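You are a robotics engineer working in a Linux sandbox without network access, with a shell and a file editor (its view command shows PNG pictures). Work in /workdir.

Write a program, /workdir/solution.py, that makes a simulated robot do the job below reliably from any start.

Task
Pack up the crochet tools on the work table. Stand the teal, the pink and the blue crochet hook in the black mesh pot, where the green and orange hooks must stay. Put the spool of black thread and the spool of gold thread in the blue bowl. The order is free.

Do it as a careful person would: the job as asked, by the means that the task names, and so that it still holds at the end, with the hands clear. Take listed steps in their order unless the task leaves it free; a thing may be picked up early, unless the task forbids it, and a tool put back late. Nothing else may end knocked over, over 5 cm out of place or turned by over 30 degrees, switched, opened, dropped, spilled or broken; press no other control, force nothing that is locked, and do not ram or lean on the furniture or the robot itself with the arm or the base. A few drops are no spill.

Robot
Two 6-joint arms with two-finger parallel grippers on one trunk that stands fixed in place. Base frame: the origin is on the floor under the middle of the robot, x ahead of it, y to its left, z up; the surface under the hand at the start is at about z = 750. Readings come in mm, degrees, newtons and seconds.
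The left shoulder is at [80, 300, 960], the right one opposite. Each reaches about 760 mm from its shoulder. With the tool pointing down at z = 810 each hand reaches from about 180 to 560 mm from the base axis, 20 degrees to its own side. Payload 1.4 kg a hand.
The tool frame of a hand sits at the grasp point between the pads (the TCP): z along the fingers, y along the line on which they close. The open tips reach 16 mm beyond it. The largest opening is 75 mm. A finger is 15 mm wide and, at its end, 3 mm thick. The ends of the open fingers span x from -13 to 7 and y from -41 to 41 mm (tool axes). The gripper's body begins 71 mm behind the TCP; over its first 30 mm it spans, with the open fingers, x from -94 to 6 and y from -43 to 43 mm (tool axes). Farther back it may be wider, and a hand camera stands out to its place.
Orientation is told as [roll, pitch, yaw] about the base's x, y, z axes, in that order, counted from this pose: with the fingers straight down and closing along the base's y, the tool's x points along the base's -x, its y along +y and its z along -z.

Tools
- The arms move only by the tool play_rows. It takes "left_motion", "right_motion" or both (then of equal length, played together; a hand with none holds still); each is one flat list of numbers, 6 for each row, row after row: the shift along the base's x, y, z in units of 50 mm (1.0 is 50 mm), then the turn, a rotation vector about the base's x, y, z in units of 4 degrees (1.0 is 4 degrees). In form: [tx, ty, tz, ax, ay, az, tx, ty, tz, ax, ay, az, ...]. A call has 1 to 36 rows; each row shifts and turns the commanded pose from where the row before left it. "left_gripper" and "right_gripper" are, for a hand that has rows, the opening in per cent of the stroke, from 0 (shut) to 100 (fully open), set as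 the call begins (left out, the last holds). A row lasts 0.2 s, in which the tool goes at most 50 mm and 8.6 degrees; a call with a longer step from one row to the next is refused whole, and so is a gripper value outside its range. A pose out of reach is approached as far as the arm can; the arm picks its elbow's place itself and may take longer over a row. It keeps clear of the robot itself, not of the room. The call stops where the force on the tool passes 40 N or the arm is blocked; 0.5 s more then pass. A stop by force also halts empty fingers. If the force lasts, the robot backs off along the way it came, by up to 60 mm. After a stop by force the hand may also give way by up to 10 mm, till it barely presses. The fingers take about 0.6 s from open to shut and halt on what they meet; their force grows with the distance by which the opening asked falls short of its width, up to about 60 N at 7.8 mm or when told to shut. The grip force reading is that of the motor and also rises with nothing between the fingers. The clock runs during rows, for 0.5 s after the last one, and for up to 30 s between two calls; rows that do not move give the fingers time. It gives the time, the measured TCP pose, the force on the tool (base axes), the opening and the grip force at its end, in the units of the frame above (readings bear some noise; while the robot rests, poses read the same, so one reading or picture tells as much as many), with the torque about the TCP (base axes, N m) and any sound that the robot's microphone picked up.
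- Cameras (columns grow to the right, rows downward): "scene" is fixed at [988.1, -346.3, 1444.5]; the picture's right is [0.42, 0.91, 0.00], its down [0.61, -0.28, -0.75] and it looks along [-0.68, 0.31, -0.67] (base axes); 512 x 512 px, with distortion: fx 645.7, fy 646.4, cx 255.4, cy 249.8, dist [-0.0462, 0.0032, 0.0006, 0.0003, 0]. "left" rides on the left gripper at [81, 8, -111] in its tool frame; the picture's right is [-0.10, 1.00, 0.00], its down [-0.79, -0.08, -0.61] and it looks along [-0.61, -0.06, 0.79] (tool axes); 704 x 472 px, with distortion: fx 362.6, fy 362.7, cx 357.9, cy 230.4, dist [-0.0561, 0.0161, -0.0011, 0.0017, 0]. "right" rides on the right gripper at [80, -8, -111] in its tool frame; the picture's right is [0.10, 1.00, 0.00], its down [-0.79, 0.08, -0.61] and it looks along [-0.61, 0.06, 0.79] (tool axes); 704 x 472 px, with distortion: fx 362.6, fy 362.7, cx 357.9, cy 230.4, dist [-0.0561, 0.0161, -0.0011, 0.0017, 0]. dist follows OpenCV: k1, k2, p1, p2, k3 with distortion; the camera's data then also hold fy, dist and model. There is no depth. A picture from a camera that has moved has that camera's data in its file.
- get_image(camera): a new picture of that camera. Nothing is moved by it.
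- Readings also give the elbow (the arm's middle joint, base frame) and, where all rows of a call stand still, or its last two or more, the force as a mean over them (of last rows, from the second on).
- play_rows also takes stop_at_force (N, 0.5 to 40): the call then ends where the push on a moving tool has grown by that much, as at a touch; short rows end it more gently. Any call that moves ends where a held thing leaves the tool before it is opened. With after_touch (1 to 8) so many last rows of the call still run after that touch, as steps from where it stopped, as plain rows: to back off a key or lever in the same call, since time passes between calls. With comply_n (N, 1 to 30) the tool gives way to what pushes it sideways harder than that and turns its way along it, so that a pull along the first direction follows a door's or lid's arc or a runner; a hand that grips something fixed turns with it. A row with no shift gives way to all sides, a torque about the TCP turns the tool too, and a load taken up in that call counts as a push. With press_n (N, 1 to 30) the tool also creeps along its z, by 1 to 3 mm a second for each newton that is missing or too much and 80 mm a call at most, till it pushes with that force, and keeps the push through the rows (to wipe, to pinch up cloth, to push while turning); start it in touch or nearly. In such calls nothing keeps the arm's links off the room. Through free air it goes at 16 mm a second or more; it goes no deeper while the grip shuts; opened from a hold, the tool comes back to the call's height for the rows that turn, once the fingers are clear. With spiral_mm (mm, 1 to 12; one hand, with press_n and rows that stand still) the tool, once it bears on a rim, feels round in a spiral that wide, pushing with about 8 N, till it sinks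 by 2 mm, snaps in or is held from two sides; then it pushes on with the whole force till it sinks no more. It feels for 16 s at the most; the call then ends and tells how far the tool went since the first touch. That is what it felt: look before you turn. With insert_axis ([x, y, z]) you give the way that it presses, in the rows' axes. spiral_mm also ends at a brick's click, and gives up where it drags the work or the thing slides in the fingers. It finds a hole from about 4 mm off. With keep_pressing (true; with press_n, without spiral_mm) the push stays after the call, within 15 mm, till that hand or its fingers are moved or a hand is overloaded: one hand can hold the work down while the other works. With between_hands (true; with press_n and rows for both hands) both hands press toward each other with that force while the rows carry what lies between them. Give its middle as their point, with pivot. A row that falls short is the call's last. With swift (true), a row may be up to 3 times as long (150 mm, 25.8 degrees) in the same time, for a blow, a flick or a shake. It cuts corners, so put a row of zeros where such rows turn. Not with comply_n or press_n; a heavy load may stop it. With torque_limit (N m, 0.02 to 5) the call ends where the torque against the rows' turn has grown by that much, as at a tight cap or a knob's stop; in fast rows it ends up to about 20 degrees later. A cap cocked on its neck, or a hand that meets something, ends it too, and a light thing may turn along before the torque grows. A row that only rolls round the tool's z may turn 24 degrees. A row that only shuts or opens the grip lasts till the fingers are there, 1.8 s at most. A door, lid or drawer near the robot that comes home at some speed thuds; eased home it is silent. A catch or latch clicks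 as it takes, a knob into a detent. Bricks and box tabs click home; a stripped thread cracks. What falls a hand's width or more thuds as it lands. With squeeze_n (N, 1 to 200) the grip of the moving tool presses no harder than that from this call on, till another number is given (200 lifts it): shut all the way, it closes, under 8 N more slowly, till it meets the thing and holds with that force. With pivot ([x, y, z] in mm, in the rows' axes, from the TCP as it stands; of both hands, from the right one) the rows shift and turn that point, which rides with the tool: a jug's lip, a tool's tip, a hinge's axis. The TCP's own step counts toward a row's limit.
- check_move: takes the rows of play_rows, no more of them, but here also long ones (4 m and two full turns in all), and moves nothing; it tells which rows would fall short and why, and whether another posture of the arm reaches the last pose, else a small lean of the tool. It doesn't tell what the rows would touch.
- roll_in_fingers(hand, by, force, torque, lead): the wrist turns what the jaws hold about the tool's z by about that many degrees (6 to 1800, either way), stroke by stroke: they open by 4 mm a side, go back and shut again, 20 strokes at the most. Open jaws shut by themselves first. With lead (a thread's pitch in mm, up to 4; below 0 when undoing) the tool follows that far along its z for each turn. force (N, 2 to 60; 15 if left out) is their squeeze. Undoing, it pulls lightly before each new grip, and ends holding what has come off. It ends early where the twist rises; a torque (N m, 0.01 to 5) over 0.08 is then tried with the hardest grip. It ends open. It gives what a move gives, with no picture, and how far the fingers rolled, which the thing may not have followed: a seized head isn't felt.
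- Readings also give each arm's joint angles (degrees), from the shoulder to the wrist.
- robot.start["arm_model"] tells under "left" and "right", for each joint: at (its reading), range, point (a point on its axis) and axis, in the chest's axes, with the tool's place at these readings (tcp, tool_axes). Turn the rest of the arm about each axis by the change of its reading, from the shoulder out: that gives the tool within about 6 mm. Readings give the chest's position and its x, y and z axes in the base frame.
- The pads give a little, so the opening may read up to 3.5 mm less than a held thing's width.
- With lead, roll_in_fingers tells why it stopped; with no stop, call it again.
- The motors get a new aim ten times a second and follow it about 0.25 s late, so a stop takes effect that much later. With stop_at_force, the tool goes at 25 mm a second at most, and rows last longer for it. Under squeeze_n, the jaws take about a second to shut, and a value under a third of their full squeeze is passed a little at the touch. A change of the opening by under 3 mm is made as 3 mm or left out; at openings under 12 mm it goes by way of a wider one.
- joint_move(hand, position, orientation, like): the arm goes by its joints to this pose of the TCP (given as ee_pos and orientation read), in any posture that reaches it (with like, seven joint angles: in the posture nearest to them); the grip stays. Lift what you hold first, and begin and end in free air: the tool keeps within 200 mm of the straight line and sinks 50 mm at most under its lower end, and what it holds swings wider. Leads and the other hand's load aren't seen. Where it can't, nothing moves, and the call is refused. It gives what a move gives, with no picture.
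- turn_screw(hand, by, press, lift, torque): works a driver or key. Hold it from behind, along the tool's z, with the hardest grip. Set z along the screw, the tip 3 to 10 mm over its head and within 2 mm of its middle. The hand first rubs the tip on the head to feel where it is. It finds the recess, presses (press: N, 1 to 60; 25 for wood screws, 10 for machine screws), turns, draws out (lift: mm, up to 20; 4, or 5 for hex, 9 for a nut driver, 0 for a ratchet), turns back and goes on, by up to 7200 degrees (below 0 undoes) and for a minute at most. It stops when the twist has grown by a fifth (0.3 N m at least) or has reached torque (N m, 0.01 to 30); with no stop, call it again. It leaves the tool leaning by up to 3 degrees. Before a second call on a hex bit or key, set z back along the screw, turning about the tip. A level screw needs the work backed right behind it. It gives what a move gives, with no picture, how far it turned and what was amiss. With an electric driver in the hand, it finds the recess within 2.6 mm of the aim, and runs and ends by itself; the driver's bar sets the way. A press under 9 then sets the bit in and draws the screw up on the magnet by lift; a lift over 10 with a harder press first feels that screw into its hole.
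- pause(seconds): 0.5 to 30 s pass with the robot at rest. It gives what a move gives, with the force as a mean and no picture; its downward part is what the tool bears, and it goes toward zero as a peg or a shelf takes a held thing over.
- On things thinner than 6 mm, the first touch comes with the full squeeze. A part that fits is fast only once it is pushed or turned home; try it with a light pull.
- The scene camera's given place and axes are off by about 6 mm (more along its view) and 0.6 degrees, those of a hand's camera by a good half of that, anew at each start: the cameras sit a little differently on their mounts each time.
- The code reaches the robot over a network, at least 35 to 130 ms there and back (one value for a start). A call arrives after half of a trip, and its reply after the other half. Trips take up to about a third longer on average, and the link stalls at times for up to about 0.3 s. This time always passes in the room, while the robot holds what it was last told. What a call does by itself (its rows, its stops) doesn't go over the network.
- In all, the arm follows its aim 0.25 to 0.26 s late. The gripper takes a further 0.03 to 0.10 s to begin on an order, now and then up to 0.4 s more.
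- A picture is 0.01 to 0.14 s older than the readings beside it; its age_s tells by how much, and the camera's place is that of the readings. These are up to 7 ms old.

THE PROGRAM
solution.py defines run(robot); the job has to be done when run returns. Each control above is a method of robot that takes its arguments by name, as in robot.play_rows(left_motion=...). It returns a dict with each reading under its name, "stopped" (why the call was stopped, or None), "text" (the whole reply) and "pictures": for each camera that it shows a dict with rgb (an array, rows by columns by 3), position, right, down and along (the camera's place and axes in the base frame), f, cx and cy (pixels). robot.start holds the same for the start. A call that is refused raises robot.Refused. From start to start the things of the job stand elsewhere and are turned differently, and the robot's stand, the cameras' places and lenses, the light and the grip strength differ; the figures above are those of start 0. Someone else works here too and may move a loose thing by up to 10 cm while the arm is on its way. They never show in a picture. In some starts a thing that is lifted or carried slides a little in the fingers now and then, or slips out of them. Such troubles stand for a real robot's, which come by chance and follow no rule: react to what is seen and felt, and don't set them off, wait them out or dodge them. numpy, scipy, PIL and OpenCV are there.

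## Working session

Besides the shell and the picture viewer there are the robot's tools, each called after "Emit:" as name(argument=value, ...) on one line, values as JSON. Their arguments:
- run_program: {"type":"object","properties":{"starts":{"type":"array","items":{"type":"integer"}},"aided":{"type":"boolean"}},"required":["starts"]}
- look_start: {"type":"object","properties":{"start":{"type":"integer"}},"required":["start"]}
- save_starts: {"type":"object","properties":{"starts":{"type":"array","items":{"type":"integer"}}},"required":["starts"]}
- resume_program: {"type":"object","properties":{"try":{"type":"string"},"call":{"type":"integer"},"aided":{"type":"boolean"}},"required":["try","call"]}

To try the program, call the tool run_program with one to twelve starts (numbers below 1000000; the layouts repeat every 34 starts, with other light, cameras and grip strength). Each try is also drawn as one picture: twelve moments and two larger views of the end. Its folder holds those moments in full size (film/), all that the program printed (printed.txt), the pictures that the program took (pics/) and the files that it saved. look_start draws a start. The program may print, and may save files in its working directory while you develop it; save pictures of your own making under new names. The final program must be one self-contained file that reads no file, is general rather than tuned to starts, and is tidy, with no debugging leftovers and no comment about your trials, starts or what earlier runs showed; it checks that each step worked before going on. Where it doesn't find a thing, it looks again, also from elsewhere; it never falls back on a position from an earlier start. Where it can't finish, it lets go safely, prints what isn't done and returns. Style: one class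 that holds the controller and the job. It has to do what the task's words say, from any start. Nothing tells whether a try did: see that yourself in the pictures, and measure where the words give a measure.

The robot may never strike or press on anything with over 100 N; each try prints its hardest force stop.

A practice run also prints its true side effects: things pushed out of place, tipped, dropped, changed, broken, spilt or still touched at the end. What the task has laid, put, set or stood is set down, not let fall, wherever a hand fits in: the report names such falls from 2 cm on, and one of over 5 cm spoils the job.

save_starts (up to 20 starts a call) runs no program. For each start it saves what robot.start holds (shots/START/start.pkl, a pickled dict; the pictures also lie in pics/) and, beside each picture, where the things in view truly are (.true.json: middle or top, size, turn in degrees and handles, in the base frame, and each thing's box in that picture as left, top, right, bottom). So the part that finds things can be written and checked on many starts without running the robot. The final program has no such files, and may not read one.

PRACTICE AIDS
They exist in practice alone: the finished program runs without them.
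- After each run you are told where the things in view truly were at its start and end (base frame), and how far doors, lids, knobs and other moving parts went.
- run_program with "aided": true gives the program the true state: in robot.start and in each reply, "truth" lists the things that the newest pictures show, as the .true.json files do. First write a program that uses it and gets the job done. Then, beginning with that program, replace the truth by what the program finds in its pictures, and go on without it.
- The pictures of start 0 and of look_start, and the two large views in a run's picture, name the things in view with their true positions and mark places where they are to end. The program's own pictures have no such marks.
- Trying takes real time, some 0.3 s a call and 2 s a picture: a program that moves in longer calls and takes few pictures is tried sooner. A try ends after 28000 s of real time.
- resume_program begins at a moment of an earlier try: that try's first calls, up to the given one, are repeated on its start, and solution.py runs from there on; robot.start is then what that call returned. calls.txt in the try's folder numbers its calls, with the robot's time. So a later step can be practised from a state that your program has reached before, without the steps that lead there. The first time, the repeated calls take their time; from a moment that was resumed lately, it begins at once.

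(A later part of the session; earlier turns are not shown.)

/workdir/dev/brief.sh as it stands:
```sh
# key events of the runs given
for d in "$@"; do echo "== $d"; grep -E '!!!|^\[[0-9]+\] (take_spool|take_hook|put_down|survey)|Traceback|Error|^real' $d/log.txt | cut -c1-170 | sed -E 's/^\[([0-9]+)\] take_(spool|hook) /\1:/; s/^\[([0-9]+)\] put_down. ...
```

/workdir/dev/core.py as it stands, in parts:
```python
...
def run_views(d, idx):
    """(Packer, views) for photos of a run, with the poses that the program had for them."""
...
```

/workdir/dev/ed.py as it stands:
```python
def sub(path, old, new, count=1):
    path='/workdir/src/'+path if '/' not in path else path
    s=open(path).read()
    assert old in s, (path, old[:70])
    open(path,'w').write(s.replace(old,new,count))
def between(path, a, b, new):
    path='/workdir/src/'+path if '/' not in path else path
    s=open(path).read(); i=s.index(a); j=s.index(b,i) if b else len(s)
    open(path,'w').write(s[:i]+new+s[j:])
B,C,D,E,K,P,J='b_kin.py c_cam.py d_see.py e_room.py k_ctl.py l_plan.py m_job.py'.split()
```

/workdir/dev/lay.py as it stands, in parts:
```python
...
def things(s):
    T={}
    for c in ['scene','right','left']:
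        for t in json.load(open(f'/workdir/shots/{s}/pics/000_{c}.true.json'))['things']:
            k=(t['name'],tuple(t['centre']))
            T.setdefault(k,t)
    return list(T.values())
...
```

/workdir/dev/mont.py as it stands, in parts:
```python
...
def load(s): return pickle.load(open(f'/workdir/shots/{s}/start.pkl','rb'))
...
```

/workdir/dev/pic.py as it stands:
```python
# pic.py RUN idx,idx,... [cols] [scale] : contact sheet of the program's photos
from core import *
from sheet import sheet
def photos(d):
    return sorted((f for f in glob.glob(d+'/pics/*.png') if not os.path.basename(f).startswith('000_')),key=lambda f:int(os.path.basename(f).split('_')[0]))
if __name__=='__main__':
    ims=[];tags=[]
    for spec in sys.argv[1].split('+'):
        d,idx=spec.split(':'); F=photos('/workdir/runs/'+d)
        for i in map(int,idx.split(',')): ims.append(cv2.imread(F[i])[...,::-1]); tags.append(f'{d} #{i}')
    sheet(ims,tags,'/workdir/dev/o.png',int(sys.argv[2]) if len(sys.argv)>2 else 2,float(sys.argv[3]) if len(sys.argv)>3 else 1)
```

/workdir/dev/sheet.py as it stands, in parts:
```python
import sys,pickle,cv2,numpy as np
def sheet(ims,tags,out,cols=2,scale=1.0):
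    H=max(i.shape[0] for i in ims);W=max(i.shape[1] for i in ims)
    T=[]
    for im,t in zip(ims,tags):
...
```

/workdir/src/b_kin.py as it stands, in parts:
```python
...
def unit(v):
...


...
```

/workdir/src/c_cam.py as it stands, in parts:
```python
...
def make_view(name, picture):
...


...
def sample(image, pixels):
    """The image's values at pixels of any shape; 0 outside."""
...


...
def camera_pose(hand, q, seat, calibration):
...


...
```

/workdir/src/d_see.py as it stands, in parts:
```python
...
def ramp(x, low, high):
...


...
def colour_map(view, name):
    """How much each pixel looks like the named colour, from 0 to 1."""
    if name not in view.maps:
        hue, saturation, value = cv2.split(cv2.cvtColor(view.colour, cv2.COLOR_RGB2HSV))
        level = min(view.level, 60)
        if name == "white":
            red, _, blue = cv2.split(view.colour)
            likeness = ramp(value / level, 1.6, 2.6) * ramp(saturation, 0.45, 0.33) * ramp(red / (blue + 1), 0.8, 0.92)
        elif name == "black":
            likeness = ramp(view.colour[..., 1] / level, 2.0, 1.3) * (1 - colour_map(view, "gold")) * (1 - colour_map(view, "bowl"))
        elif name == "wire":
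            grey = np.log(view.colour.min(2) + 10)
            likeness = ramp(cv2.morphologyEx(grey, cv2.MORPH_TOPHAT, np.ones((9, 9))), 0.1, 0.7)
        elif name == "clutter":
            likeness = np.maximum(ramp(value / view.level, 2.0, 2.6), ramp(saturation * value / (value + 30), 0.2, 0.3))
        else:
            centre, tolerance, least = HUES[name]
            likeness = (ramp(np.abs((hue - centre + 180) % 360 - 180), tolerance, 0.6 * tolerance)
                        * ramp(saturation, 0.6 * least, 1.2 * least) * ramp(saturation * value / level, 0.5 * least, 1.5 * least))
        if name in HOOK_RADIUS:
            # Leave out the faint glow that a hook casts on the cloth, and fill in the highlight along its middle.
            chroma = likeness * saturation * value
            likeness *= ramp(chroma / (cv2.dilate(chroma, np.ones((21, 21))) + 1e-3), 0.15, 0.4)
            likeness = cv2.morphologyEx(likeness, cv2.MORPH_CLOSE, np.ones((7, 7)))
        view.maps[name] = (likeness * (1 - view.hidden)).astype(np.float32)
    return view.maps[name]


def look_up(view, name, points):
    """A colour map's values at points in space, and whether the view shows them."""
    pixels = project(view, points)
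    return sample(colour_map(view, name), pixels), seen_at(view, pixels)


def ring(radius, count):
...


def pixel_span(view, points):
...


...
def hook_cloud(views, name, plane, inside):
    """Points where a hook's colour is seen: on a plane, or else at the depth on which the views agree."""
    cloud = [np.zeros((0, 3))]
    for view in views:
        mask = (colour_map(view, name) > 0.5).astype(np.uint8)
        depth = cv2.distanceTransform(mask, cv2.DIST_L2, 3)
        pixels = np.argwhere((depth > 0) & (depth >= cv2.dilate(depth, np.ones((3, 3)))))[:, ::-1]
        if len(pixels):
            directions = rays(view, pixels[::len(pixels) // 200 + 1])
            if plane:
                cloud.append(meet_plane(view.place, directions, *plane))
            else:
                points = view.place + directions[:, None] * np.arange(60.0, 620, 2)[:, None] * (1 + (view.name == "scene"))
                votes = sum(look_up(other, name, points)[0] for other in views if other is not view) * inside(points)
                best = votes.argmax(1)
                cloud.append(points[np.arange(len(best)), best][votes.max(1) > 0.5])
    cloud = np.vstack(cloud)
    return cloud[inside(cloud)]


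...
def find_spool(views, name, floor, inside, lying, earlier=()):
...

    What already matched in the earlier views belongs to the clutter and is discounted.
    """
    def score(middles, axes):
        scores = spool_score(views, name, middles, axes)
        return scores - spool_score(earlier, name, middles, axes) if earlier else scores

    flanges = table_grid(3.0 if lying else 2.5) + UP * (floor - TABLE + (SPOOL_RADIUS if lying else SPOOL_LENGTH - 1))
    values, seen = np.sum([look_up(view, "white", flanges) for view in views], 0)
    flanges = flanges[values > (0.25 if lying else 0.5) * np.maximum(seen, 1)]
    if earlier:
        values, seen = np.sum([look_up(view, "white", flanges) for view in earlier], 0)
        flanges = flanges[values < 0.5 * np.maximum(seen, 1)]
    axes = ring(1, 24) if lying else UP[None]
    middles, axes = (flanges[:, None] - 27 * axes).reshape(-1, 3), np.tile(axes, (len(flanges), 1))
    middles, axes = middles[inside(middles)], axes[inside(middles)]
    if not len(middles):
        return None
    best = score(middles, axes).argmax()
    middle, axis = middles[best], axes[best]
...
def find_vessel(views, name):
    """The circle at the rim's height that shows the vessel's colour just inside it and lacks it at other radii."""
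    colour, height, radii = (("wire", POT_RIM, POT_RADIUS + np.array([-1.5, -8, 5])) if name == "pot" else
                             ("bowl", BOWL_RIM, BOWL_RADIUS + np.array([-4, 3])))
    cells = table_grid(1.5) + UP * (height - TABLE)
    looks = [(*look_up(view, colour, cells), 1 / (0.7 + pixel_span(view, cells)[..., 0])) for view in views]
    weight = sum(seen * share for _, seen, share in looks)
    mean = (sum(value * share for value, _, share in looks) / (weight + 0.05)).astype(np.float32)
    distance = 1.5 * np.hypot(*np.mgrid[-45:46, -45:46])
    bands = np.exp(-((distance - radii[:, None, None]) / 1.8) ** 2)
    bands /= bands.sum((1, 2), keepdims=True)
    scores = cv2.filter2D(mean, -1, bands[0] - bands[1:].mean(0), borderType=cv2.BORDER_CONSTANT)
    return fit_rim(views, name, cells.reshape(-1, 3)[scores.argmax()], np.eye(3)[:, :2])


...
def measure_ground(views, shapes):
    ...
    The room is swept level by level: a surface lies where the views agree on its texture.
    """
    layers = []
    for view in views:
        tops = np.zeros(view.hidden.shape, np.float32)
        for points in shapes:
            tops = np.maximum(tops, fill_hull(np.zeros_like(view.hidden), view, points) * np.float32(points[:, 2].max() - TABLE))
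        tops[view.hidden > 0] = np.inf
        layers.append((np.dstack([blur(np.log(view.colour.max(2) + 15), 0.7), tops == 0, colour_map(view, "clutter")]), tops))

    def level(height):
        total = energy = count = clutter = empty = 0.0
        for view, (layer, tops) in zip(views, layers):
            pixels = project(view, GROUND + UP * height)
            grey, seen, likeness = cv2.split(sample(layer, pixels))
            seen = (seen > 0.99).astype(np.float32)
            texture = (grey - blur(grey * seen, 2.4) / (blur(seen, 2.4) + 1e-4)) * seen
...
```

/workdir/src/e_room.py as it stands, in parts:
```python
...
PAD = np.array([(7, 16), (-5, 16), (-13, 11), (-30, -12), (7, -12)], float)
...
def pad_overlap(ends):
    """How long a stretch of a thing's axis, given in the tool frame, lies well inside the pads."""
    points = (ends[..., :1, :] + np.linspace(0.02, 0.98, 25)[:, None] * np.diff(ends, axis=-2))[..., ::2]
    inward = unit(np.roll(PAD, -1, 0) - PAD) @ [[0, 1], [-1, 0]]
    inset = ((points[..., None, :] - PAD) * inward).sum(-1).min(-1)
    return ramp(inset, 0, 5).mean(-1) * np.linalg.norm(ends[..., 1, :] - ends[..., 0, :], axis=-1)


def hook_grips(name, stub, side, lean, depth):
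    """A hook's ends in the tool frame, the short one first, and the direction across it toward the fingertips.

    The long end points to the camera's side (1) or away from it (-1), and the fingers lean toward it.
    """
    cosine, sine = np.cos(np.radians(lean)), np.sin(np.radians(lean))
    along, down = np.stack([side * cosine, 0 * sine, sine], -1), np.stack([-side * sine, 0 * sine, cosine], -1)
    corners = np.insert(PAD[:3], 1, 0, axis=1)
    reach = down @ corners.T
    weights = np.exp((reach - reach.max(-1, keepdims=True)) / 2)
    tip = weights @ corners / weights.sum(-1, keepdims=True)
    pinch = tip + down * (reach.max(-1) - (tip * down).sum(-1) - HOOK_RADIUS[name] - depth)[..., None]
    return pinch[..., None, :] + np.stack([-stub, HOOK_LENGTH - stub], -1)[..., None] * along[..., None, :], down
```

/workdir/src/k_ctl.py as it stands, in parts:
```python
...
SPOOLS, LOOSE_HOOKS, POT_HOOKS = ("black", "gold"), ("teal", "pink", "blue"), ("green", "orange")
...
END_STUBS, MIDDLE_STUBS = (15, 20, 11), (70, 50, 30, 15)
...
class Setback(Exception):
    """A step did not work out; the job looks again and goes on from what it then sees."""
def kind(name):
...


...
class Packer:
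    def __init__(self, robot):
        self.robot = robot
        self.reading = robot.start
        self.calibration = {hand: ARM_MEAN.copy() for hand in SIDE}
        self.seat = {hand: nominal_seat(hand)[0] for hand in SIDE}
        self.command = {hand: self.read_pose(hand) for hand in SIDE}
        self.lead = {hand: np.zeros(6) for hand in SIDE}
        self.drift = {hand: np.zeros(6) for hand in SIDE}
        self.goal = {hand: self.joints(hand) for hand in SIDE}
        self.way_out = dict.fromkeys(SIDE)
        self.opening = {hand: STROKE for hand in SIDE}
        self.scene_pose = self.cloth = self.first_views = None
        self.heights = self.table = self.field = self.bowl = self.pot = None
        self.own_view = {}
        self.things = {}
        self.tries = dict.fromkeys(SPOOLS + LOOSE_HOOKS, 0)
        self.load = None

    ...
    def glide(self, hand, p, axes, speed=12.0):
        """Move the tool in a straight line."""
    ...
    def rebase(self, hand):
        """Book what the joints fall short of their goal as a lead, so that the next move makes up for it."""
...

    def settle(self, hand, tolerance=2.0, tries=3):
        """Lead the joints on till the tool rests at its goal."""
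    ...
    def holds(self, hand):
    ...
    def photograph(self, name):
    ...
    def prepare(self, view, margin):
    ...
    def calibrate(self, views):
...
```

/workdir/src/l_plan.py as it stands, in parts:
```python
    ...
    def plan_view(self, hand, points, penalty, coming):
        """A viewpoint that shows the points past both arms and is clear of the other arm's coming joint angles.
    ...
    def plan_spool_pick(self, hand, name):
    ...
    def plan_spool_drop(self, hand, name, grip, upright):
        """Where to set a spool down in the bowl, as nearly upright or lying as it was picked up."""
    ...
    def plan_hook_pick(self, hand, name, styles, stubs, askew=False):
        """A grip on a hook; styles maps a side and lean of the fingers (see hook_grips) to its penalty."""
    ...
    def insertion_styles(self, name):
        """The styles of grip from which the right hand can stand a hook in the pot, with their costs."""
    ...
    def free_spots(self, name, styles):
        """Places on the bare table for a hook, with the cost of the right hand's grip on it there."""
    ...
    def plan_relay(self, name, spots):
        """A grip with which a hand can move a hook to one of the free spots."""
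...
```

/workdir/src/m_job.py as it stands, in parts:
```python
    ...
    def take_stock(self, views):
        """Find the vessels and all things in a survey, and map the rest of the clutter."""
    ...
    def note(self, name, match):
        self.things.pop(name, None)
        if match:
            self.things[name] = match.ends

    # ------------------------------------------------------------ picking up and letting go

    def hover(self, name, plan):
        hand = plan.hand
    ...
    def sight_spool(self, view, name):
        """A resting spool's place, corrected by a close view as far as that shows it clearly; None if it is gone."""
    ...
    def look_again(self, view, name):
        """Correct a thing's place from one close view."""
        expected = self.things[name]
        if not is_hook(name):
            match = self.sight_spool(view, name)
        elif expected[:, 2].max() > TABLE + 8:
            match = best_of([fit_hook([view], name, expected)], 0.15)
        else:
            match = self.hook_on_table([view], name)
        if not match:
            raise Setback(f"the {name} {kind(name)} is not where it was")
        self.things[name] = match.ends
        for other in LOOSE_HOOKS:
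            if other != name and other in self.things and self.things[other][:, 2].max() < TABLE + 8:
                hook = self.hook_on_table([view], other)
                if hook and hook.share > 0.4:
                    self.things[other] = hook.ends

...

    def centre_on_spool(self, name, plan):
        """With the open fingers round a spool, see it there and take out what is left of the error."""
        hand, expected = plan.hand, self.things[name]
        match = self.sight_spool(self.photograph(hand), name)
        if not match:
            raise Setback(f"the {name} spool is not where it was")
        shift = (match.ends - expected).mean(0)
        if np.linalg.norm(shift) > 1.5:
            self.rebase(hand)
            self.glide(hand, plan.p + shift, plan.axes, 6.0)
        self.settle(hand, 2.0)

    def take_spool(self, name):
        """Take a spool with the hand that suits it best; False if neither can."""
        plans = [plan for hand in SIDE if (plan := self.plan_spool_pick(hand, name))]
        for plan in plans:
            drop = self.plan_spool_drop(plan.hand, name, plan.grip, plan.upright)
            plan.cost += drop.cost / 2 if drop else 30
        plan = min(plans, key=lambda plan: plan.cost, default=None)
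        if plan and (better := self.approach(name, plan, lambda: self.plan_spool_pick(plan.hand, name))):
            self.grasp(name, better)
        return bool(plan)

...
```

Emit:
run_program(starts=[2,5,10,11,13,14,17,18,19,21,22,23])

```text
start 2: the program ran to its end; ended at 671 s after 270 calls; force stops 0; side effects: none; picture: runs/022_start2/film.png
truly, at the start (base frame, mm): crochet hook middle [520.0, 124.0, 752.0], turned 90.0 degrees; hook pot middle [620.0, -220.0, 799.0], turned 0.0 degrees; crochet hook middle [437.0, 133.0, 752.0], turned 95.0 degrees; crochet hook middle [465.0, 103.0, 753.0], turned 90.0 degrees; thread spool middle [713.0, 93.0, 778.0], turned 52.0 degrees; sorting bowl middle [510.0, -90.0, 773.0], turned 0.0 degrees; thread spool middle [504.0, 15.0, 778.0], turned -6.0 degrees; crochet hook middle [611.0, -210.0, 817.0], turned 95.0 degrees; crochet hook middle [627.0, -209.0, 817.0], turned 96.0 degrees; fringed eye patch middle [696.0, 279.0, 752.0], its own corners [[581.0, 226.0, 752.0], [778.0, 174.0, 752.0], [815.0, 316.0, 752.0], [623.0, 391.0, 752.0]], 100% lying open; yarn end middle [692.0, -212.0, 751.0]; wool needle middle [565.0, 40.0, 751.0], turned 158.0 degrees; banded yarn skein middle [662.0, -95.0, 774.0]; part-used yarn skein middle [736.0, -128.0, 769.0]; yarn skein middle [653.0, 9.0, 770.0]; yarn tangle middle [760.0, -62.0, 762.0]
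truly, at the end (base frame, mm): crochet hook middle [605.0, -212.0, 818.0], turned -92.0 degrees; hook pot middle [620.0, -220.0, 799.0], turned 0.0 degrees; crochet hook middle [631.0, -203.0, 819.0], turned -65.0 degrees; crochet hook middle [635.0, -210.0, 819.0], turned 90.0 degrees; thread spool middle [516.0, -94.0, 782.0], turned 28.0 degrees; sorting bowl middle [511.0, -90.0, 773.0], turned -1.0 degrees; thread spool middle [499.0, -76.0, 782.0], turned -18.0 degrees; crochet hook middle [612.0, -210.0, 817.0], turned 95.0 degrees; crochet hook middle [621.0, -209.0, 816.0], turned 102.0 degrees; fringed eye patch middle [696.0, 279.0, 752.0], its own corners [[581.0, 226.0, 752.0], [778.0, 174.0, 752.0], [815.0, 316.0, 752.0], [623.0, 391.0, 752.0]], 100% lying open; yarn end middle [692.0, -212.0, 751.0]; wool needle middle [565.0, 40.0, 751.0], turned 158.0 degrees
Looking again, because the blue hook is not between the fingers.
All is packed.

start 5: the simulator could not run this start; take another

start 10: the simulator could not run this start; take another

start 11: the simulator could not run this start; take another

start 13: the program ran to its end; ended at 719 s after 264 calls; force stops 0; side effects: none; picture: runs/022_start13/film.png
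truly, at the start (base frame, mm): crochet hook middle [520.0, 124.0, 752.0], turned 90.0 degrees; hook pot middle [620.0, -220.0, 799.0], turned 0.0 degrees; crochet hook middle [407.0, -83.0, 752.0], turned -96.0 degrees; crochet hook middle [470.0, 139.0, 753.0], turned 93.0 degrees; thread spool middle [659.0, 81.0, 778.0], turned 138.0 degrees; sorting bowl middle [510.0, -90.0, 773.0], turned 0.0 degrees; thread spool middle [528.0, 0.0, 778.0], turned 80.0 degrees; crochet hook middle [611.0, -210.0, 817.0], turned 95.0 degrees; crochet hook middle [627.0, -209.0, 817.0], turned 96.0 degrees; fringed eye patch middle [696.0, 279.0, 752.0], its own corners [[581.0, 226.0, 752.0], [778.0, 174.0, 752.0], [815.0, 316.0, 752.0], [623.0, 391.0, 752.0]], 100% lying open; yarn end middle [692.0, -212.0, 751.0]; wool needle middle [565.0, 40.0, 751.0], turned 158.0 degrees; banded yarn skein middle [662.0, -95.0, 774.0]; part-used yarn skein middle [736.0, -128.0, 769.0]; yarn skein middle [653.0, 9.0, 770.0]
truly, at the end (base frame, mm): crochet hook middle [627.0, -233.0, 816.0], turned -110.0 degrees; hook pot middle [620.0, -220.0, 799.0], turned 0.0 degrees; crochet hook middle [604.0, -199.0, 824.0], turned -108.0 degrees; crochet hook middle [612.0, -245.0, 827.0], turned 114.0 degrees; thread spool middle [518.0, -95.0, 782.0], turned 162.0 degrees; sorting bowl middle [510.0, -90.0, 773.0], turned 0.0 degrees; thread spool middle [494.0, -90.0, 782.0], turned 13.0 degrees; crochet hook middle [614.0, -210.0, 817.0], turned 91.0 degrees; crochet hook middle [624.0, -209.0, 816.0], turned 98.0 degrees; fringed eye patch middle [696.0, 279.0, 752.0], its own corners [[581.0, 226.0, 752.0], [778.0, 174.0, 752.0], [815.0, 316.0, 752.0], [623.0, 391.0, 752.0]],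 100% lying open; wool needle middle [565.0, 40.0, 751.0], turned 158.0 degrees
Looking again, because the right arm's move was cut short (stopped in row 10 (right hand): the held thing left the tool; the commanded pose is now the measured one).
All is packed.

start 14: the simulator could not run this start; take another

start 17: the simulator could not run this start; take another

start 18: the simulator could not run this start; take another

start 19: the program ran to its end; ended at 820 s after 322 calls; force stops 0; side effects: none; picture: runs/022_start19/film.png
truly, at the start (base frame, mm): crochet hook middle [520.0, 174.0, 752.0], turned 90.0 degrees; hook pot middle [620.0, -170.0, 799.0], turned 0.0 degrees; crochet hook middle [476.0, 45.0, 752.0], turned -5.0 degrees; crochet hook middle [482.0, 273.0, 753.0], turned 100.0 degrees; thread spool middle [717.0, 31.0, 778.0], turned 128.0 degrees; sorting bowl middle [510.0, -40.0, 773.0], turned 0.0 degrees; thread spool middle [717.0, 101.0, 778.0], turned -110.0 degrees; crochet hook middle [611.0, -160.0, 817.0], turned 95.0 degrees; crochet hook middle [627.0, -159.0, 817.0], turned 96.0 degrees; wool needle middle [565.0, 90.0, 751.0], turned 158.0 degrees; fringed eye patch middle [696.0, 329.0, 752.0], its own corners [[581.0, 276.0, 752.0], [778.0, 224.0, 752.0], [815.0, 366.0, 752.0], [623.0, 441.0, 752.0]], 100% lying open; yarn end middle [692.0, -162.0, 751.0]; yarn skein middle [653.0, 59.0, 770.0]; banded yarn skein middle [662.0, -45.0, 774.0]; part-used yarn skein middle [736.0, -78.0, 769.0]; sewing pin middle [776.0, 119.0, 755.0], turned -92.0 degrees
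truly, at the end (base frame, mm): crochet hook middle [626.0, -182.0, 815.0], turned 73.0 degrees; hook pot middle [620.0, -170.0, 799.0], turned 0.0 degrees; crochet hook middle [608.0, -181.0, 818.0], turned 99.0 degrees; crochet hook middle [631.0, -154.0, 820.0], turned -67.0 degrees; thread spool middle [520.0, -47.0, 782.0], turned 116.0 degrees; sorting bowl middle [510.0, -40.0, 773.0], turned 0.0 degrees; thread spool middle [494.0, -31.0, 782.0], turned -135.0 degrees; crochet hook middle [611.0, -160.0, 817.0], turned 95.0 degrees; crochet hook middle [621.0, -159.0, 816.0], turned 101.0 degrees; wool needle middle [565.0, 90.0, 751.0], turned 158.0 degrees; fringed eye patch middle [696.0, 329.0, 752.0], its own corners [[581.0, 276.0, 752.0], [778.0, 224.0, 752.0], [815.0, 366.0, 752.0], [623.0, 441.0, 752.0]], 100% lying open
Looking again, because the gold spool is not where it was.
Looking again, because the gold spool is not where it was.
All is packed.

start 21: the simulator could not run this start; take another

start 22: the program ran to its end; ended at 523 s after 210 calls; force stops 0; side effects: none; picture: runs/022_start22/film.png
truly, at the start (base frame, mm): crochet hook middle [579.0, 120.0, 752.0], turned -1.0 degrees; hook pot middle [620.0, -170.0, 799.0], turned 0.0 degrees; crochet hook middle [440.0, 125.0, 752.0], turned 90.0 degrees; crochet hook middle [516.0, 228.0, 753.0], turned 69.0 degrees; thread spool middle [702.0, 131.0, 778.0], turned -144.0 degrees; sorting bowl middle [520.0, -30.0, 773.0], turned 103.0 degrees; thread spool middle [707.0, 172.0, 778.0], turned 116.0 degrees; crochet hook middle [611.0, -160.0, 817.0], turned 95.0 degrees; crochet hook middle [627.0, -159.0, 817.0], turned 96.0 degrees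; wool needle middle [565.0, 90.0, 751.0], turned 158.0 degrees; fringed eye patch middle [696.0, 329.0, 752.0], its own corners [[581.0, 276.0, 752.0], [778.0, 224.0, 752.0], [815.0, 366.0, 752.0], [623.0, 441.0, 752.0]], 100% lying open; yarn end middle [692.0, -162.0, 751.0]; yarn skein middle [653.0, 59.0, 770.0]; banded yarn skein middle [662.0, -45.0, 774.0]; part-used yarn skein middle [736.0, -78.0, 769.0]
truly, at the end (base frame, mm): crochet hook middle [623.0, -183.0, 816.0], turned -119.0 degrees; hook pot middle [620.0, -170.0, 799.0], turned 0.0 degrees; crochet hook middle [606.0, -178.0, 819.0], turned 85.0 degrees; crochet hook middle [598.0, -181.0, 822.0], turned 92.0 degrees; thread spool middle [530.0, -33.0, 782.0], turned -179.0 degrees; sorting bowl middle [520.0, -30.0, 773.0], turned 103.0 degrees; thread spool middle [502.0, -20.0, 782.0], turned 90.0 degrees; crochet hook middle [612.0, -160.0, 817.0], turned 94.0 degrees; crochet hook middle [623.0, -159.0, 816.0], turned 99.0 degrees; wool needle middle [565.0, 90.0, 751.0], turned 158.0 degrees; fringed eye patch middle [696.0, 329.0, 752.0], its own corners [[581.0, 276.0, 752.0], [778.0, 224.0, 752.0], [815.0, 366.0, 752.0], [623.0, 441.0, 752.0]], 100% lying open
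All is packed.

start 23: the program ran to its end; ended at 633 s after 252 calls; force stops 0; side effects: none; picture: runs/022_start23/film.png
truly, at the start (base frame, mm): crochet hook middle [576.0, 195.0, 752.0], turned 94.0 degrees; hook pot middle [670.0, -170.0, 799.0], turned 0.0 degrees; crochet hook middle [491.0, 220.0, 752.0], turned 96.0 degrees; crochet hook middle [530.0, 145.0, 753.0], turned 90.0 degrees; thread spool middle [741.0, 133.0, 778.0], turned -166.0 degrees; sorting bowl middle [572.0, -29.0, 773.0], turned 87.0 degrees; thread spool middle [635.0, 128.0, 778.0], turned 171.0 degrees; crochet hook middle [661.0, -160.0, 817.0], turned 95.0 degrees; crochet hook middle [677.0, -159.0, 817.0], turned 96.0 degrees; wool needle middle [615.0, 90.0, 751.0], turned 158.0 degrees; fringed eye patch middle [746.0, 329.0, 752.0], its own corners [[631.0, 276.0, 752.0], [828.0, 224.0, 752.0], [865.0, 366.0, 752.0], [673.0, 441.0, 752.0]], 100% lying open; yarn end middle [742.0, -162.0, 751.0]; yarn skein middle [703.0, 59.0, 770.0]; banded yarn skein middle [712.0, -45.0, 774.0]
truly, at the end (base frame, mm): crochet hook middle [675.0, -182.0, 815.0], turned 70.0 degrees; hook pot middle [670.0, -170.0, 799.0], turned 0.0 degrees; crochet hook middle [660.0, -182.0, 819.0], turned 107.0 degrees; crochet hook middle [681.0, -155.0, 820.0], turned -70.0 degrees; thread spool middle [580.0, -34.0, 782.0], turned 175.0 degrees; sorting bowl middle [572.0, -29.0, 773.0], turned 87.0 degrees; thread spool middle [554.0, -31.0, 782.0], turned -164.0 degrees; crochet hook middle [663.0, -160.0, 817.0], turned 95.0 degrees; wool needle middle [615.0, 90.0, 751.0], turned 158.0 degrees
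All is packed.
```

```bash
cd /workdir; ls -d runs/022_*; ls runs/022_start5 runs/022_start10 2>&1 | head; free -m; sh dev/brief.sh runs/022_start{2,13,19,22,23} 2>/dev/null || bash -c 'sh dev/brief.sh runs/022_start2 runs/022_start13 runs/022_start19 runs/022_start22 runs/022_start23'
```

```text
runs/022_start10
runs/022_start11
runs/022_start13
runs/022_start14
runs/022_start17
runs/022_start18
runs/022_start19
runs/022_start2
runs/022_start21
runs/022_start22
runs/022_start23
runs/022_start5
runs/022_start10:
log.txt
pics
printed.txt
solution.py

runs/022_start5:
log.txt
pics
printed.txt
               total        used        free      shared  buff/cache   available
Mem:            3984         290        3774          13          87        3693
Swap:              0           0           0
== runs/022_start2
0:SURVEY 35:black 59:gold 84:teal 94:LAY 102:teal 144:pink 179:blue !!! [191] check_grip: the blue hook is not between the fingers 197:SURVEY 229:blue real 1552.2264597415924 cpu 163.05559902 
== runs/022_start13
0:SURVEY 35:black 59:gold 82:teal 91:LAY 101:teal 137:pink !!! [146] play: the right arm's move was cut short (stopped in row 10 (right hand): the held thing left the tool; the commanded pose is now the measured one) 152:SURVEY 184:pink 215:blue 218:blue real 1563.878214597702 cpu 176.432476643 
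== runs/022_start19
0:SURVEY 35:black 59:gold !!! [67] grasp: the gold spool is not where it was 71:SURVEY 103:gold !!! [112] grasp: the gold spool is not where it was 116:SURVEY 148:teal 158:LAY 166:teal 199:pink 238:blue 247:LAY 255:blue 287:gold real 1686.6442019939423 cpu 201.690159474 
== runs/022_start22
0:SURVEY 35:black 59:gold 84:teal 93:LAY 101:teal 133:pink 167:blue real 1374.102249622345 cpu 136.481478813 
== runs/022_start23
0:SURVEY 35:black 58:gold 83:teal 95:LAY 103:teal 135:pink 147:LAY 155:pink 188:blue 200:LAY 208:blue real 1480.342788219452 cpu 137.123089202 
```

```bash
cd /workdir; for s in 5 10 11 14 17 18 21; do echo "== $s: $(ls runs/022_start$s/pics | wc -l) pics; $(wc -l < runs/022_start$s/log.txt) lines"; tail -1 runs/022_start$s/log.txt | cut -c1-160; cat runs/022_start$s/printed.txt | tail -2; done; sed -n '/\[59\] take_spool/,/\[71\]/p' runs/022_start19/log.txt | grep -v find_hook | cut -c1-200; sed -n '/\[103\] take_spool/,/\[116\]/p' runs/022_start19/log.txt | grep -v find_hook | cut -c1-200; sed -n '/\[287\] take_spool/,/place_spool/p' runs/022_start19/log.txt | grep -v find_hook | cut -c1-200
```

```text
== 5: 36 pics; 1 lines
[0] survey 
== 10: 36 pics; 1 lines
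[0] survey 
== 11: 36 pics; 1 lines
[0] survey 
== 14: 36 pics; 2 lines
[33] take_stock 
== 17: 36 pics; 1 lines
[0] survey 
== 18: 36 pics; 1 lines
[0] survey 
== 21: 36 pics; 1 lines
[0] survey 
[59] take_spool gold
 plan_spool_pick left gold -> <left p[708.4,102.3,800.2] hd3 pit61 yt0 c2.1 opening=46.00>
 plan_spool_pick right gold -> <right p[706.1,98.,808.5] hd24 pit76 yt39 c38.1 opening=34.00>
 plan_spool_drop left gold [39.,0.,33.1,-10.,0.,6.] True -> <left p[488.1,-23.3,808.5] hd-37 pit60 yt0 c5.1 ends=[495.5,-28.9,758.2,496.3,-29.4,814.2]>
 plan_spool_drop right gold [40.6,-34.9,27.,-1.,-0.,13.5] True -> <right p[480.4,-33.9,820.8] hd45 pit75 yt36 c7.0 ends=[491.2,-27.3,762.2,490.2,-25.,818.1]>
 [59] approach gold <left p[708.4,102.3,800.2] hd3 pit61 yt0 c4.7 opening=46.00>
  [60] set_opening left 60 -> at[329.8,341.2,983.6] err[-0.2,1.2,-1.4] rot0.4 w59.9 g0 F[3.1,0.7,1.2]
  [61] travel left -> at[709.7,103.,852.1] err[1.3,0.6,2.] rot0.2 w59.9 g0 F[-7.2,3.1,1.9]
  [62] photo #21 left
  aim_at_spool gold [718.5,102.9,750.,718.5,102.9,806.] -> <ends=[718.4,104.9,749.7,718.4,104.9,805.7] score=0.38>
  plan_spool_pick left gold -> <left p[708.3,103.4,800.2] hd3 pit61 yt0 c2.1 opening=46.00>
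 approach gold <left p[708.4,102.3,800.2] hd3 pit61 yt0 c4.7 opening=46.00> -> <left p[708.3,103.4,800.2] hd3 pit61 yt0 c2.1 opening=46.00>
 [62] grasp gold <left p[708.3,103.4,800.2] hd3 pit61 yt0 c2.1 opening=46.00>
  [63] set_opening left 46.00 -> at[712.,101.9,853.9] err[3.6,-0.5,3.8] rot0.8 w45.4 g0 F[-3.3,1.4,0.7]
  [64] glide left [708.3,103.4,824.2] -> at[705.3,103.1,822.7] err[-3.,-0.3,-1.4] rot0.7 w45.4 g0 F[-10.2,4.2,2.5]
  [65] glide left [708.3,103.4,812.2] -> at[707.,102.8,812.8] err[-1.3,-0.5,0.7] rot0.2 w45.4 g0 F[-0.2,-0.1,1.8]
  [66] glide left [708.3,103.4,800.2] -> at[707.3,103.3,797.4] err[-1.,-0.1,-2.7] rot0.6 w45.4 g0 F[-5.9,2.3,1.7]
  [67] photo #22 left
  aim_at_spool gold [718.4,104.,750.,718.4,104.,806.] -> <ends=[718.4,104.,750.,718.4,104.,806.] score=0.00>
!!! [67] grasp: the gold spool is not where it was
[67] recover 
 [68] glide left [711.4,101.9,853.3] -> at[710.,102.9,843.1] err[-1.4,0.9,-10.2] rot1.1 w45.4 g0 F[-0.6,0.3,-2.1]
 [69] travel left -> at[331.8,340.7,984.7] err[1.8,0.7,-0.3] rot0.5 w45.4 g0 F[3.,-0.2,-0.1]
[71] survey 
[103] take_spool gold
 plan_spool_pick left gold -> <left p[709.4,102.4,800.2] hd3 pit61 yt0 c2.1 opening=46.00>
 plan_spool_pick right gold -> <right p[707.5,97.2,808.1] hd28 pit78 yt39 c42.3 opening=46.00>
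 plan_spool_drop left gold [39.,-0.,33.1,-10.,-0.,6.] True -> <left p[488.8,-23.1,808.5] hd-37 pit60 yt0 c5.5 ends=[496.2,-28.6,758.2,497.,-29.2,814.2]>
 plan_spool_drop right gold [41.,-35.2,25.1,-1.,-0.,13.5] True -> <right p[488.7,-18.1,820.8] hd15 pit75 yt36 c7.6 ends=[499.4,-18.3,762.2,501.6,-15.3,818.1]>
 [103] approach gold <left p[709.4,102.4,800.2] hd3 pit61 yt0 c4.8 opening=46.00>
  [104] set_opening left 60 -> at[328.,339.9,985.6] err[-1.9,-0.1,0.6] rot0.3 w60.0 g0 F[2.6,0.6,0.1]
  [105] travel left -> at[707.4,100.7,852.1] err[-2.,-1.7,2.] rot0.2 w60.0 g0 F[-7.2,3.7,1.5]
  [106] settle left 3.00 2 -> at[710.,101.6,851.4] err[0.6,-0.7,1.3] rot0.2 w60.0 g0 F[-11.9,3.,2.2]
  [107] photo #38 left
  aim_at_spool gold [719.5,103.,750.,719.5,103.,806.] -> <ends=[719.2,106.6,749.3,719.2,106.6,805.3] score=0.28>
  plan_spool_pick left gold -> <left p[709.4,102.8,800.2] hd3 pit61 yt0 c2.1 opening=46.00>
 approach gold <left p[709.4,102.4,800.2] hd3 pit61 yt0 c4.8 opening=46.00> -> <left p[709.4,102.8,800.2] hd3 pit61 yt0 c2.1 opening=46.00>
 [107] grasp gold <left p[709.4,102.8,800.2] hd3 pit61 yt0 c2.1 opening=46.00>
  [108] set_opening left 46.00 -> at[711.3,102.2,852.3] err[1.9,-0.2,2.2] rot0.6 w45.4 g0 F[-6.9,1.6,0.5]
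  [109] glide left [709.4,102.8,824.2] -> at[708.2,103.3,820.2] err[-1.2,0.6,-3.9] rot0.7 w45.4 g0 F[-5.4,2.2,1.2]
  [110] glide left [709.4,102.8,812.2] -> at[709.9,102.7,817.1] err[0.5,-0.1,5.1] rot0.5 w45.4 g0 F[-0.1,-0.1,1.7]
  [111] glide left [709.4,102.8,800.2] -> at[709.,102.8,798.9] err[-0.4,-0.,-1.2] rot0.1 w45.4 g0 F[-5.2,1.7,2.]
  [112] photo #39 left
  aim_at_spool gold [719.5,103.4,750.,719.5,103.4,806.] -> <ends=[719.5,103.5,749.9,719.5,103.5,805.9] score=0.01>
!!! [112] grasp: the gold spool is not where it was
[112] recover 
 [113] glide left [711.,102.2,852.] -> at[709.2,102.,843.5] err[-1.8,-0.2,-8.4] rot0.7 w45.4 g0 F[-2.1,0.2,-2.3]
 [114] travel left -> at[330.3,339.,985.5] err[0.3,-1.,0.5] rot0.3 w45.4 g0 F[3.,0.1,0.9]
[116] survey 
[287] take_spool gold
 plan_spool_pick left gold -> <left p[712.,104.5,804.5] hd-14 pit57 yt0 c2.1 opening=46.00>
 plan_spool_pick right gold -> <right p[706.3,97.9,808.5] hd24 pit76 yt39 c37.8 opening=34.00>
 plan_spool_drop left gold [42.,0.,35.5,-5.,0.,5.] True -> <left p[485.4,-21.1,817.5] hd-37 pit57 yt0 c4.6 ends=[491.,-25.3,763.,491.,-25.3,819.]>
 plan_spool_drop right gold [40.6,-34.9,27.,-1.,-0.,13.5] True -> <right p[487.3,-17.8,820.8] hd15 pit75 yt36 c7.0 ends=[499.9,-17.4,762.2,500.3,-14.9,818.1]>
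 [287] approach gold <left p[712.,104.5,804.5] hd-14 pit57 yt0 c4.4 opening=46.00>
  [288] set_opening left 60 -> at[329.7,340.1,985.6] err[-0.3,0.1,0.6] rot0.4 w60.0 g0 F[2.7,0.2,1.]
  [289] travel left -> at[711.3,104.9,859.4] err[-0.7,0.5,4.9] rot0.2 w60.0 g0 F[-12.1,4.1,0.7]
  [290] settle left 3.00 2 -> at[712.2,103.1,855.1] err[0.2,-1.4,0.6] rot0.2 w60.0 g0 F[-1.6,0.6,1.7]
  [291] photo #83 left
  aim_at_spool gold [718.7,102.8,750.,718.7,102.8,806.] -> <ends=[718.6,103.1,749.6,718.6,103.1,805.6] score=0.36>
  plan_spool_pick left gold -> <left p[711.9,104.6,804.5] hd-14 pit57 yt0 c2.1 opening=46.00>
 approach gold <left p[712.,104.5,804.5] hd-14 pit57 yt0 c4.4 opening=46.00> -> <left p[711.9,104.6,804.5] hd-14 pit57 yt0 c2.1 opening=46.00>
 [291] grasp gold <left p[711.9,104.6,804.5] hd-14 pit57 yt0 c2.1 opening=46.00>
  [292] set_opening left 46.00 -> at[712.9,103.1,855.8] err[1.,-1.4,1.3] rot0.4 w46.2 g0 F[-2.,0.4,0.1]
  [293] glide left [711.9,104.6,828.5] -> at[711.,104.1,828.1] err[-0.9,-0.5,-0.4] rot0.2 w46.2 g0 F[0.,-0.9,1.3]
  [294] glide left [711.9,104.6,816.5] -> at[710.8,104.8,816.3] err[-1.1,0.2,-0.2] rot0.2 w46.2 g0 F[0.,0.2,1.4]
  [295] glide left [711.9,104.6,804.5] -> at[711.3,105.2,802.6] err[-0.5,0.6,-1.9] rot0.2 w46.2 g0 F[1.2,0.2,1.5]
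  [296] photo #84 left
  aim_at_spool gold [718.6,103.,750.,718.6,103.,806.] -> <ends=[719.1,104.7,749.6,719.1,104.7,805.6] score=0.24>
  [297] settle left 2.00 -> at[711.6,105.4,803.2] err[-0.3,0.8,-1.2] rot0.1 w46.2 g0 F[-7.1,2.3,1.2]
  [298] set_opening left 0 7 -> at[712.4,105.2,803.5] err[0.5,0.6,-1.] rot0.2 w19.2 g22 F[-4.9,0.8,1.2]
  [299] glide left [711.9,104.6,874.5] -> at[709.3,105.5,866.8] err[-2.6,0.9,-7.7] rot0.7 w19.2 g22 F[1.3,-0.6,-2.1]
take_spool gold -> True
[299] place_spool 
```

```bash
cd /workdir/dev; cat > t23.py <<'EOF'
import resource,time,tracemalloc
from core import *
def rss(): return resource.getrusage(resource.RUSAGE_SELF).ru_maxrss//1024
print('import',rss())
m,views=run_views('022_start22',list(range(15))); print('views',rss())
m=Packer(m.robot); 
for v in views[1:]: v.place,v.axes=camera_pose(v.name,v.q,m.seat[v.name],m.calibration[v.name])
start,calls=pickle.load(open('/workdir/runs/022_start22/rec.pkl','rb')); p=[r['pictures']['scene'] for n,k,r in calls if 'scene' in r.get('pictures',{})][0]
v=make_view('scene',dict(p,rgb=views[0].rgb)); views[0].place,views[0].axes=v.place,v.axes
for v in views: m.prepare(v,14)
tracemalloc.start()
def watch(owner,name):
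    f=owner[name] if isinstance(owner,dict) else getattr(owner,name)
    def g(*a,**k):
        tracemalloc.reset_peak(); b=tracemalloc.get_traced_memory()[0]; t=time.process_time(); r=f(*a,**k); c,pk=tracemalloc.get_traced_memory()
        if pk-b>25e6 or time.process_time()-t>2: print(f'  {name} base {b/1e6:.0f} peak +{(pk-b)/1e6:.0f} MB {time.process_time()-t:.1f}s rss {rss()}')
        return r
    if isinstance(owner,dict): owner[name]=g
    else: setattr(owner,name,g)
for n in 'seat_from_fingers register adjust find_vessel find_hook find_spool measure_ground distance_field'.split(): watch(globals(),n)
for n in 'plan_view plan_spool_pick plan_spool_drop plan_hook_pick plan_insertion free_spots plan_lay'.split(): watch(Packer,n)
m.calibrate(views); m.take_stock(views); print('stock',rss(),tracemalloc.get_traced_memory()[0]/1e6)
p=m.plan_spool_pick('left','black'); m.plan_spool_drop('left','black',p.grip,True)
m.plan_view('left',m.pot+ring(40,8),lambda s:0*s[:,0],())
st=m.insertion_styles('teal'); m.plan_hook_pick('right','teal',st,END_STUBS); m.plan_relay('teal',m.free_spots('teal',st)); print('end',rss())
EOF
python t23.py; python pic.py 022_start19:21,22,38,39,83,84 3 0.7
```

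```text
import 103
views 194
stock 663 305.077436
  plan_spool_pick base 305 peak +623 MB 3.8s rss 1129
  plan_spool_drop base 324 peak +56 MB 0.5s rss 1129
  plan_view base 324 peak +56 MB 0.4s rss 1129
  free_spots base 324 peak +18 MB 2.4s rss 1129
end 1129
```

View /workdir/dev/o.png

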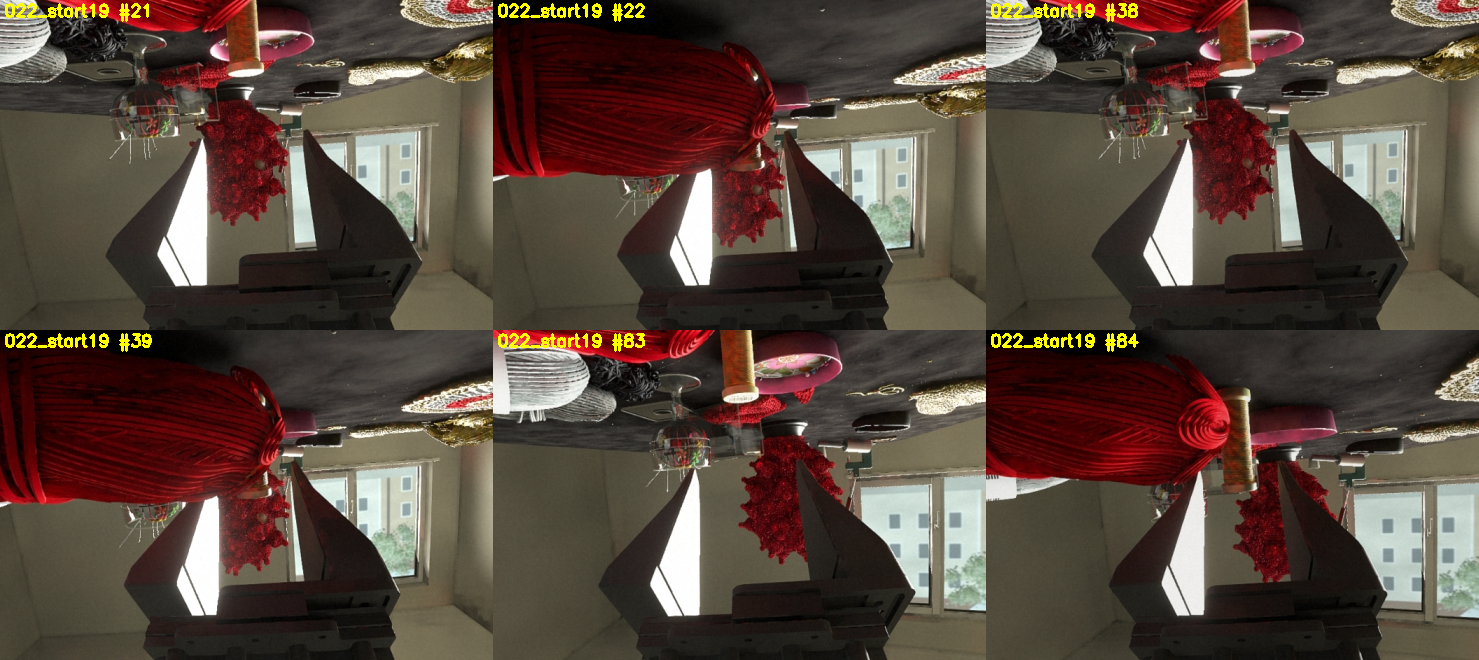

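```bash
cd /workdir/dev; grep -n "colour_map\|\.maps" ../src/*.py | cut -c1-170; cat > p3.py <<'EOF'
from ed import *
between(E,'    points = (ends[..., :1, :] + np.linspace(0.02','def hook_grips','''    inward = unit(np.roll(PAD, -1, 0) - PAD) @ [[0, 1], [-1, 0]]
    first, last = (ends[..., k, ::2] @ inward.T - (PAD * inward).sum(1) for k in (0, 1))
    inside = sum(ramp((first + t * (last - first)).min(-1), 0, 5) for t in np.linspace(0.02, 0.98, 25)) / 25
    return inside * np.linalg.norm(ends[..., 1, :] - ends[..., 0, :], axis=-1)


''')
sub(D,'''        view.maps[name] = (likeness * (1 - view.hidden)).astype(np.float32)
    return view.maps[name]
''','''        view.maps[name] = (255.49 * likeness * (1 - view.hidden)).astype(np.uint8)
    return view.maps[name]
''')
sub(D,'"""How much each pixel looks like the named colour, from 0 to 1."""','"""How much each pixel looks like the named colour, from 0 to 255."""')
sub(D,'''(1 - colour_map(view, "gold")) * (1 - colour_map(view, "bowl"))''','''(1 - colour_map(view, "gold") / 255) * (1 - colour_map(view, "bowl") / 255)''')
sub(D,'''    """A colour map's values at points in space, and whether the view shows them."""''','''    """A colour's likeness (0 to 1) at points in space, and whether the view shows them."""''')
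sub(D,'return sample(colour_map(view, name), pixels), seen_at','return sample(colour_map(view, name), pixels) / np.float32(255), seen_at')
sub(D,'(colour_map(view, name) > 0.5)','(colour_map(view, name) > 127)')
sub(D,'tops == 0, colour_map(view, "clutter")])','tops == 0, colour_map(view, "clutter") / np.float32(255)])')
sub(D,'''    looks = [(*look_up(view, colour, cells), 1 / (0.7 + pixel_span(view, cells)[..., 0])) for view in views]
    weight = sum(seen * share for _, seen, share in looks)
    mean = (sum(value * share for value, _, share in looks) / (weight + 0.05)).astype(np.float32)
''','''    total, weight = sum(np.array(look_up(view, colour, cells)) / (0.7 + pixel_span(view, cells)[..., 0]) for view in views)
    mean = (total / (weight + 0.05)).astype(np.float32)
''')
sub(D,'''    values, seen = np.sum([look_up(view, "white", flanges) for view in views], 0)''','''    values, seen = sum(np.array(look_up(view, "white", flanges)) for view in views)''')
sub(D,'''        values, seen = np.sum([look_up(view, "white", flanges) for view in earlier], 0)''','''        values, seen = sum(np.array(look_up(view, "white", flanges)) for view in earlier)''')
# a close look that fails twice on a thing which the surveys show unmoved is overruled
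sub(K,'        self.things = {}\n','        self.things, self.missed = {}, {}\n')
between(J,'''        if not match:
            raise Setback(f"the {name} {kind(name)} is not where it was")''','        for other in LOOSE_HOOKS:','''        if match:
            self.things[name] = match.ends
        elif np.linalg.norm(self.missed.get(name, 0) - expected.mean(0)) > 6:
            self.missed[name] = expected.mean(0)
            raise Setback(f"the {name} {kind(name)} is not seen where it was")
''')
sub(J,'''        """Correct a thing's place from one close view."""''','''        """Correct a thing's place from one close view; if that misses it again where a new survey found it, the survey holds."""''')
between(J,'    def centre_on_spool','    def take_spool','''    def centre_on_spool(self, name, plan):
        """With the open fingers round a spool, take out what is left of the error."""
        match = self.sight_spool(self.photograph(plan.hand), name)
        if match and np.linalg.norm(shift := (match.ends - self.things[name]).mean(0)) > 1.5:
            self.rebase(plan.hand)
            self.glide(plan.hand, plan.p + shift, plan.axes, 6.0)
        self.settle(plan.hand, 2.0)

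''')
EOF
python p3.py; sed -i 's/watch(globals(),n)/watch(sys.modules["core"].__dict__,n)/' t23.py; python t23.py
```

```text
../src/d_see.py:27:    view.maps = {}
../src/d_see.py:34:def colour_map(view, name):
../src/d_see.py:36:    if name not in view.maps:
../src/d_see.py:43:            likeness = ramp(view.colour[..., 1] / level, 2.0, 1.3) * (1 - colour_map(view, "gold")) * (1 - colour_map(view, "bowl"))
../src/d_see.py:58:        view.maps[name] = (likeness * (1 - view.hidden)).astype(np.float32)
../src/d_see.py:59:    return view.maps[name]
../src/d_see.py:65:    return sample(colour_map(view, name), pixels), seen_at(view, pixels)
../src/d_see.py:94:        mask = (colour_map(view, name) > 0.5).astype(np.uint8)
../src/d_see.py:301:        layers.append((np.dstack([blur(np.log(view.colour.max(2) + 15), 0.7), tops == 0, colour_map(view, "clutter")]), tops))
import 103
views 195
  seat_from_fingers base 0 peak +185 MB 0.2s rss 367
  seat_from_fingers base 0 peak +185 MB 0.1s rss 377
  register base 5 peak +38 MB 0.4s rss 377
  register base 7 peak +38 MB 0.3s rss 377
  register base 9 peak +38 MB 0.3s rss 377
  register base 12 peak +38 MB 0.4s rss 377
  register base 14 peak +38 MB 0.4s rss 377
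  register base 16 peak +38 MB 0.5s rss 377
  register base 19 peak +38 MB 0.4s rss 377
  register base 21 peak +38 MB 0.5s rss 377
  register base 23 peak +38 MB 0.4s rss 377
  register base 26 peak +38 MB 0.4s rss 377
  register base 28 peak +38 MB 0.5s rss 377
  register base 30 peak +38 MB 0.5s rss 377
  register base 33 peak +38 MB 0.5s rss 377
  register base 35 peak +38 MB 0.5s rss 377
  adjust base 35 peak +70 MB 7.4s rss 377
  adjust base 99 peak +71 MB 3.4s rss 377
  find_vessel base 67 peak +49 MB 0.5s rss 377
  find_vessel base 72 peak +49 MB 0.6s rss 377
  find_spool base 81 peak +61 MB 0.3s rss 377
  find_spool base 86 peak +50 MB 1.3s rss 377
  find_spool base 87 peak +71 MB 0.4s rss 377
  find_spool base 91 peak +50 MB 1.3s rss 377
  measure_ground base 116 peak +207 MB 5.1s rss 472
  distance_field base 122 peak +42 MB 0.1s rss 472
stock 472 142.907899
  plan_spool_pick base 143 peak +147 MB 3.5s rss 472
  plan_spool_drop base 161 peak +56 MB 0.5s rss 472
  plan_view base 161 peak +56 MB 0.4s rss 472
  free_spots base 161 peak +18 MB 2.7s rss 472
end 472
```

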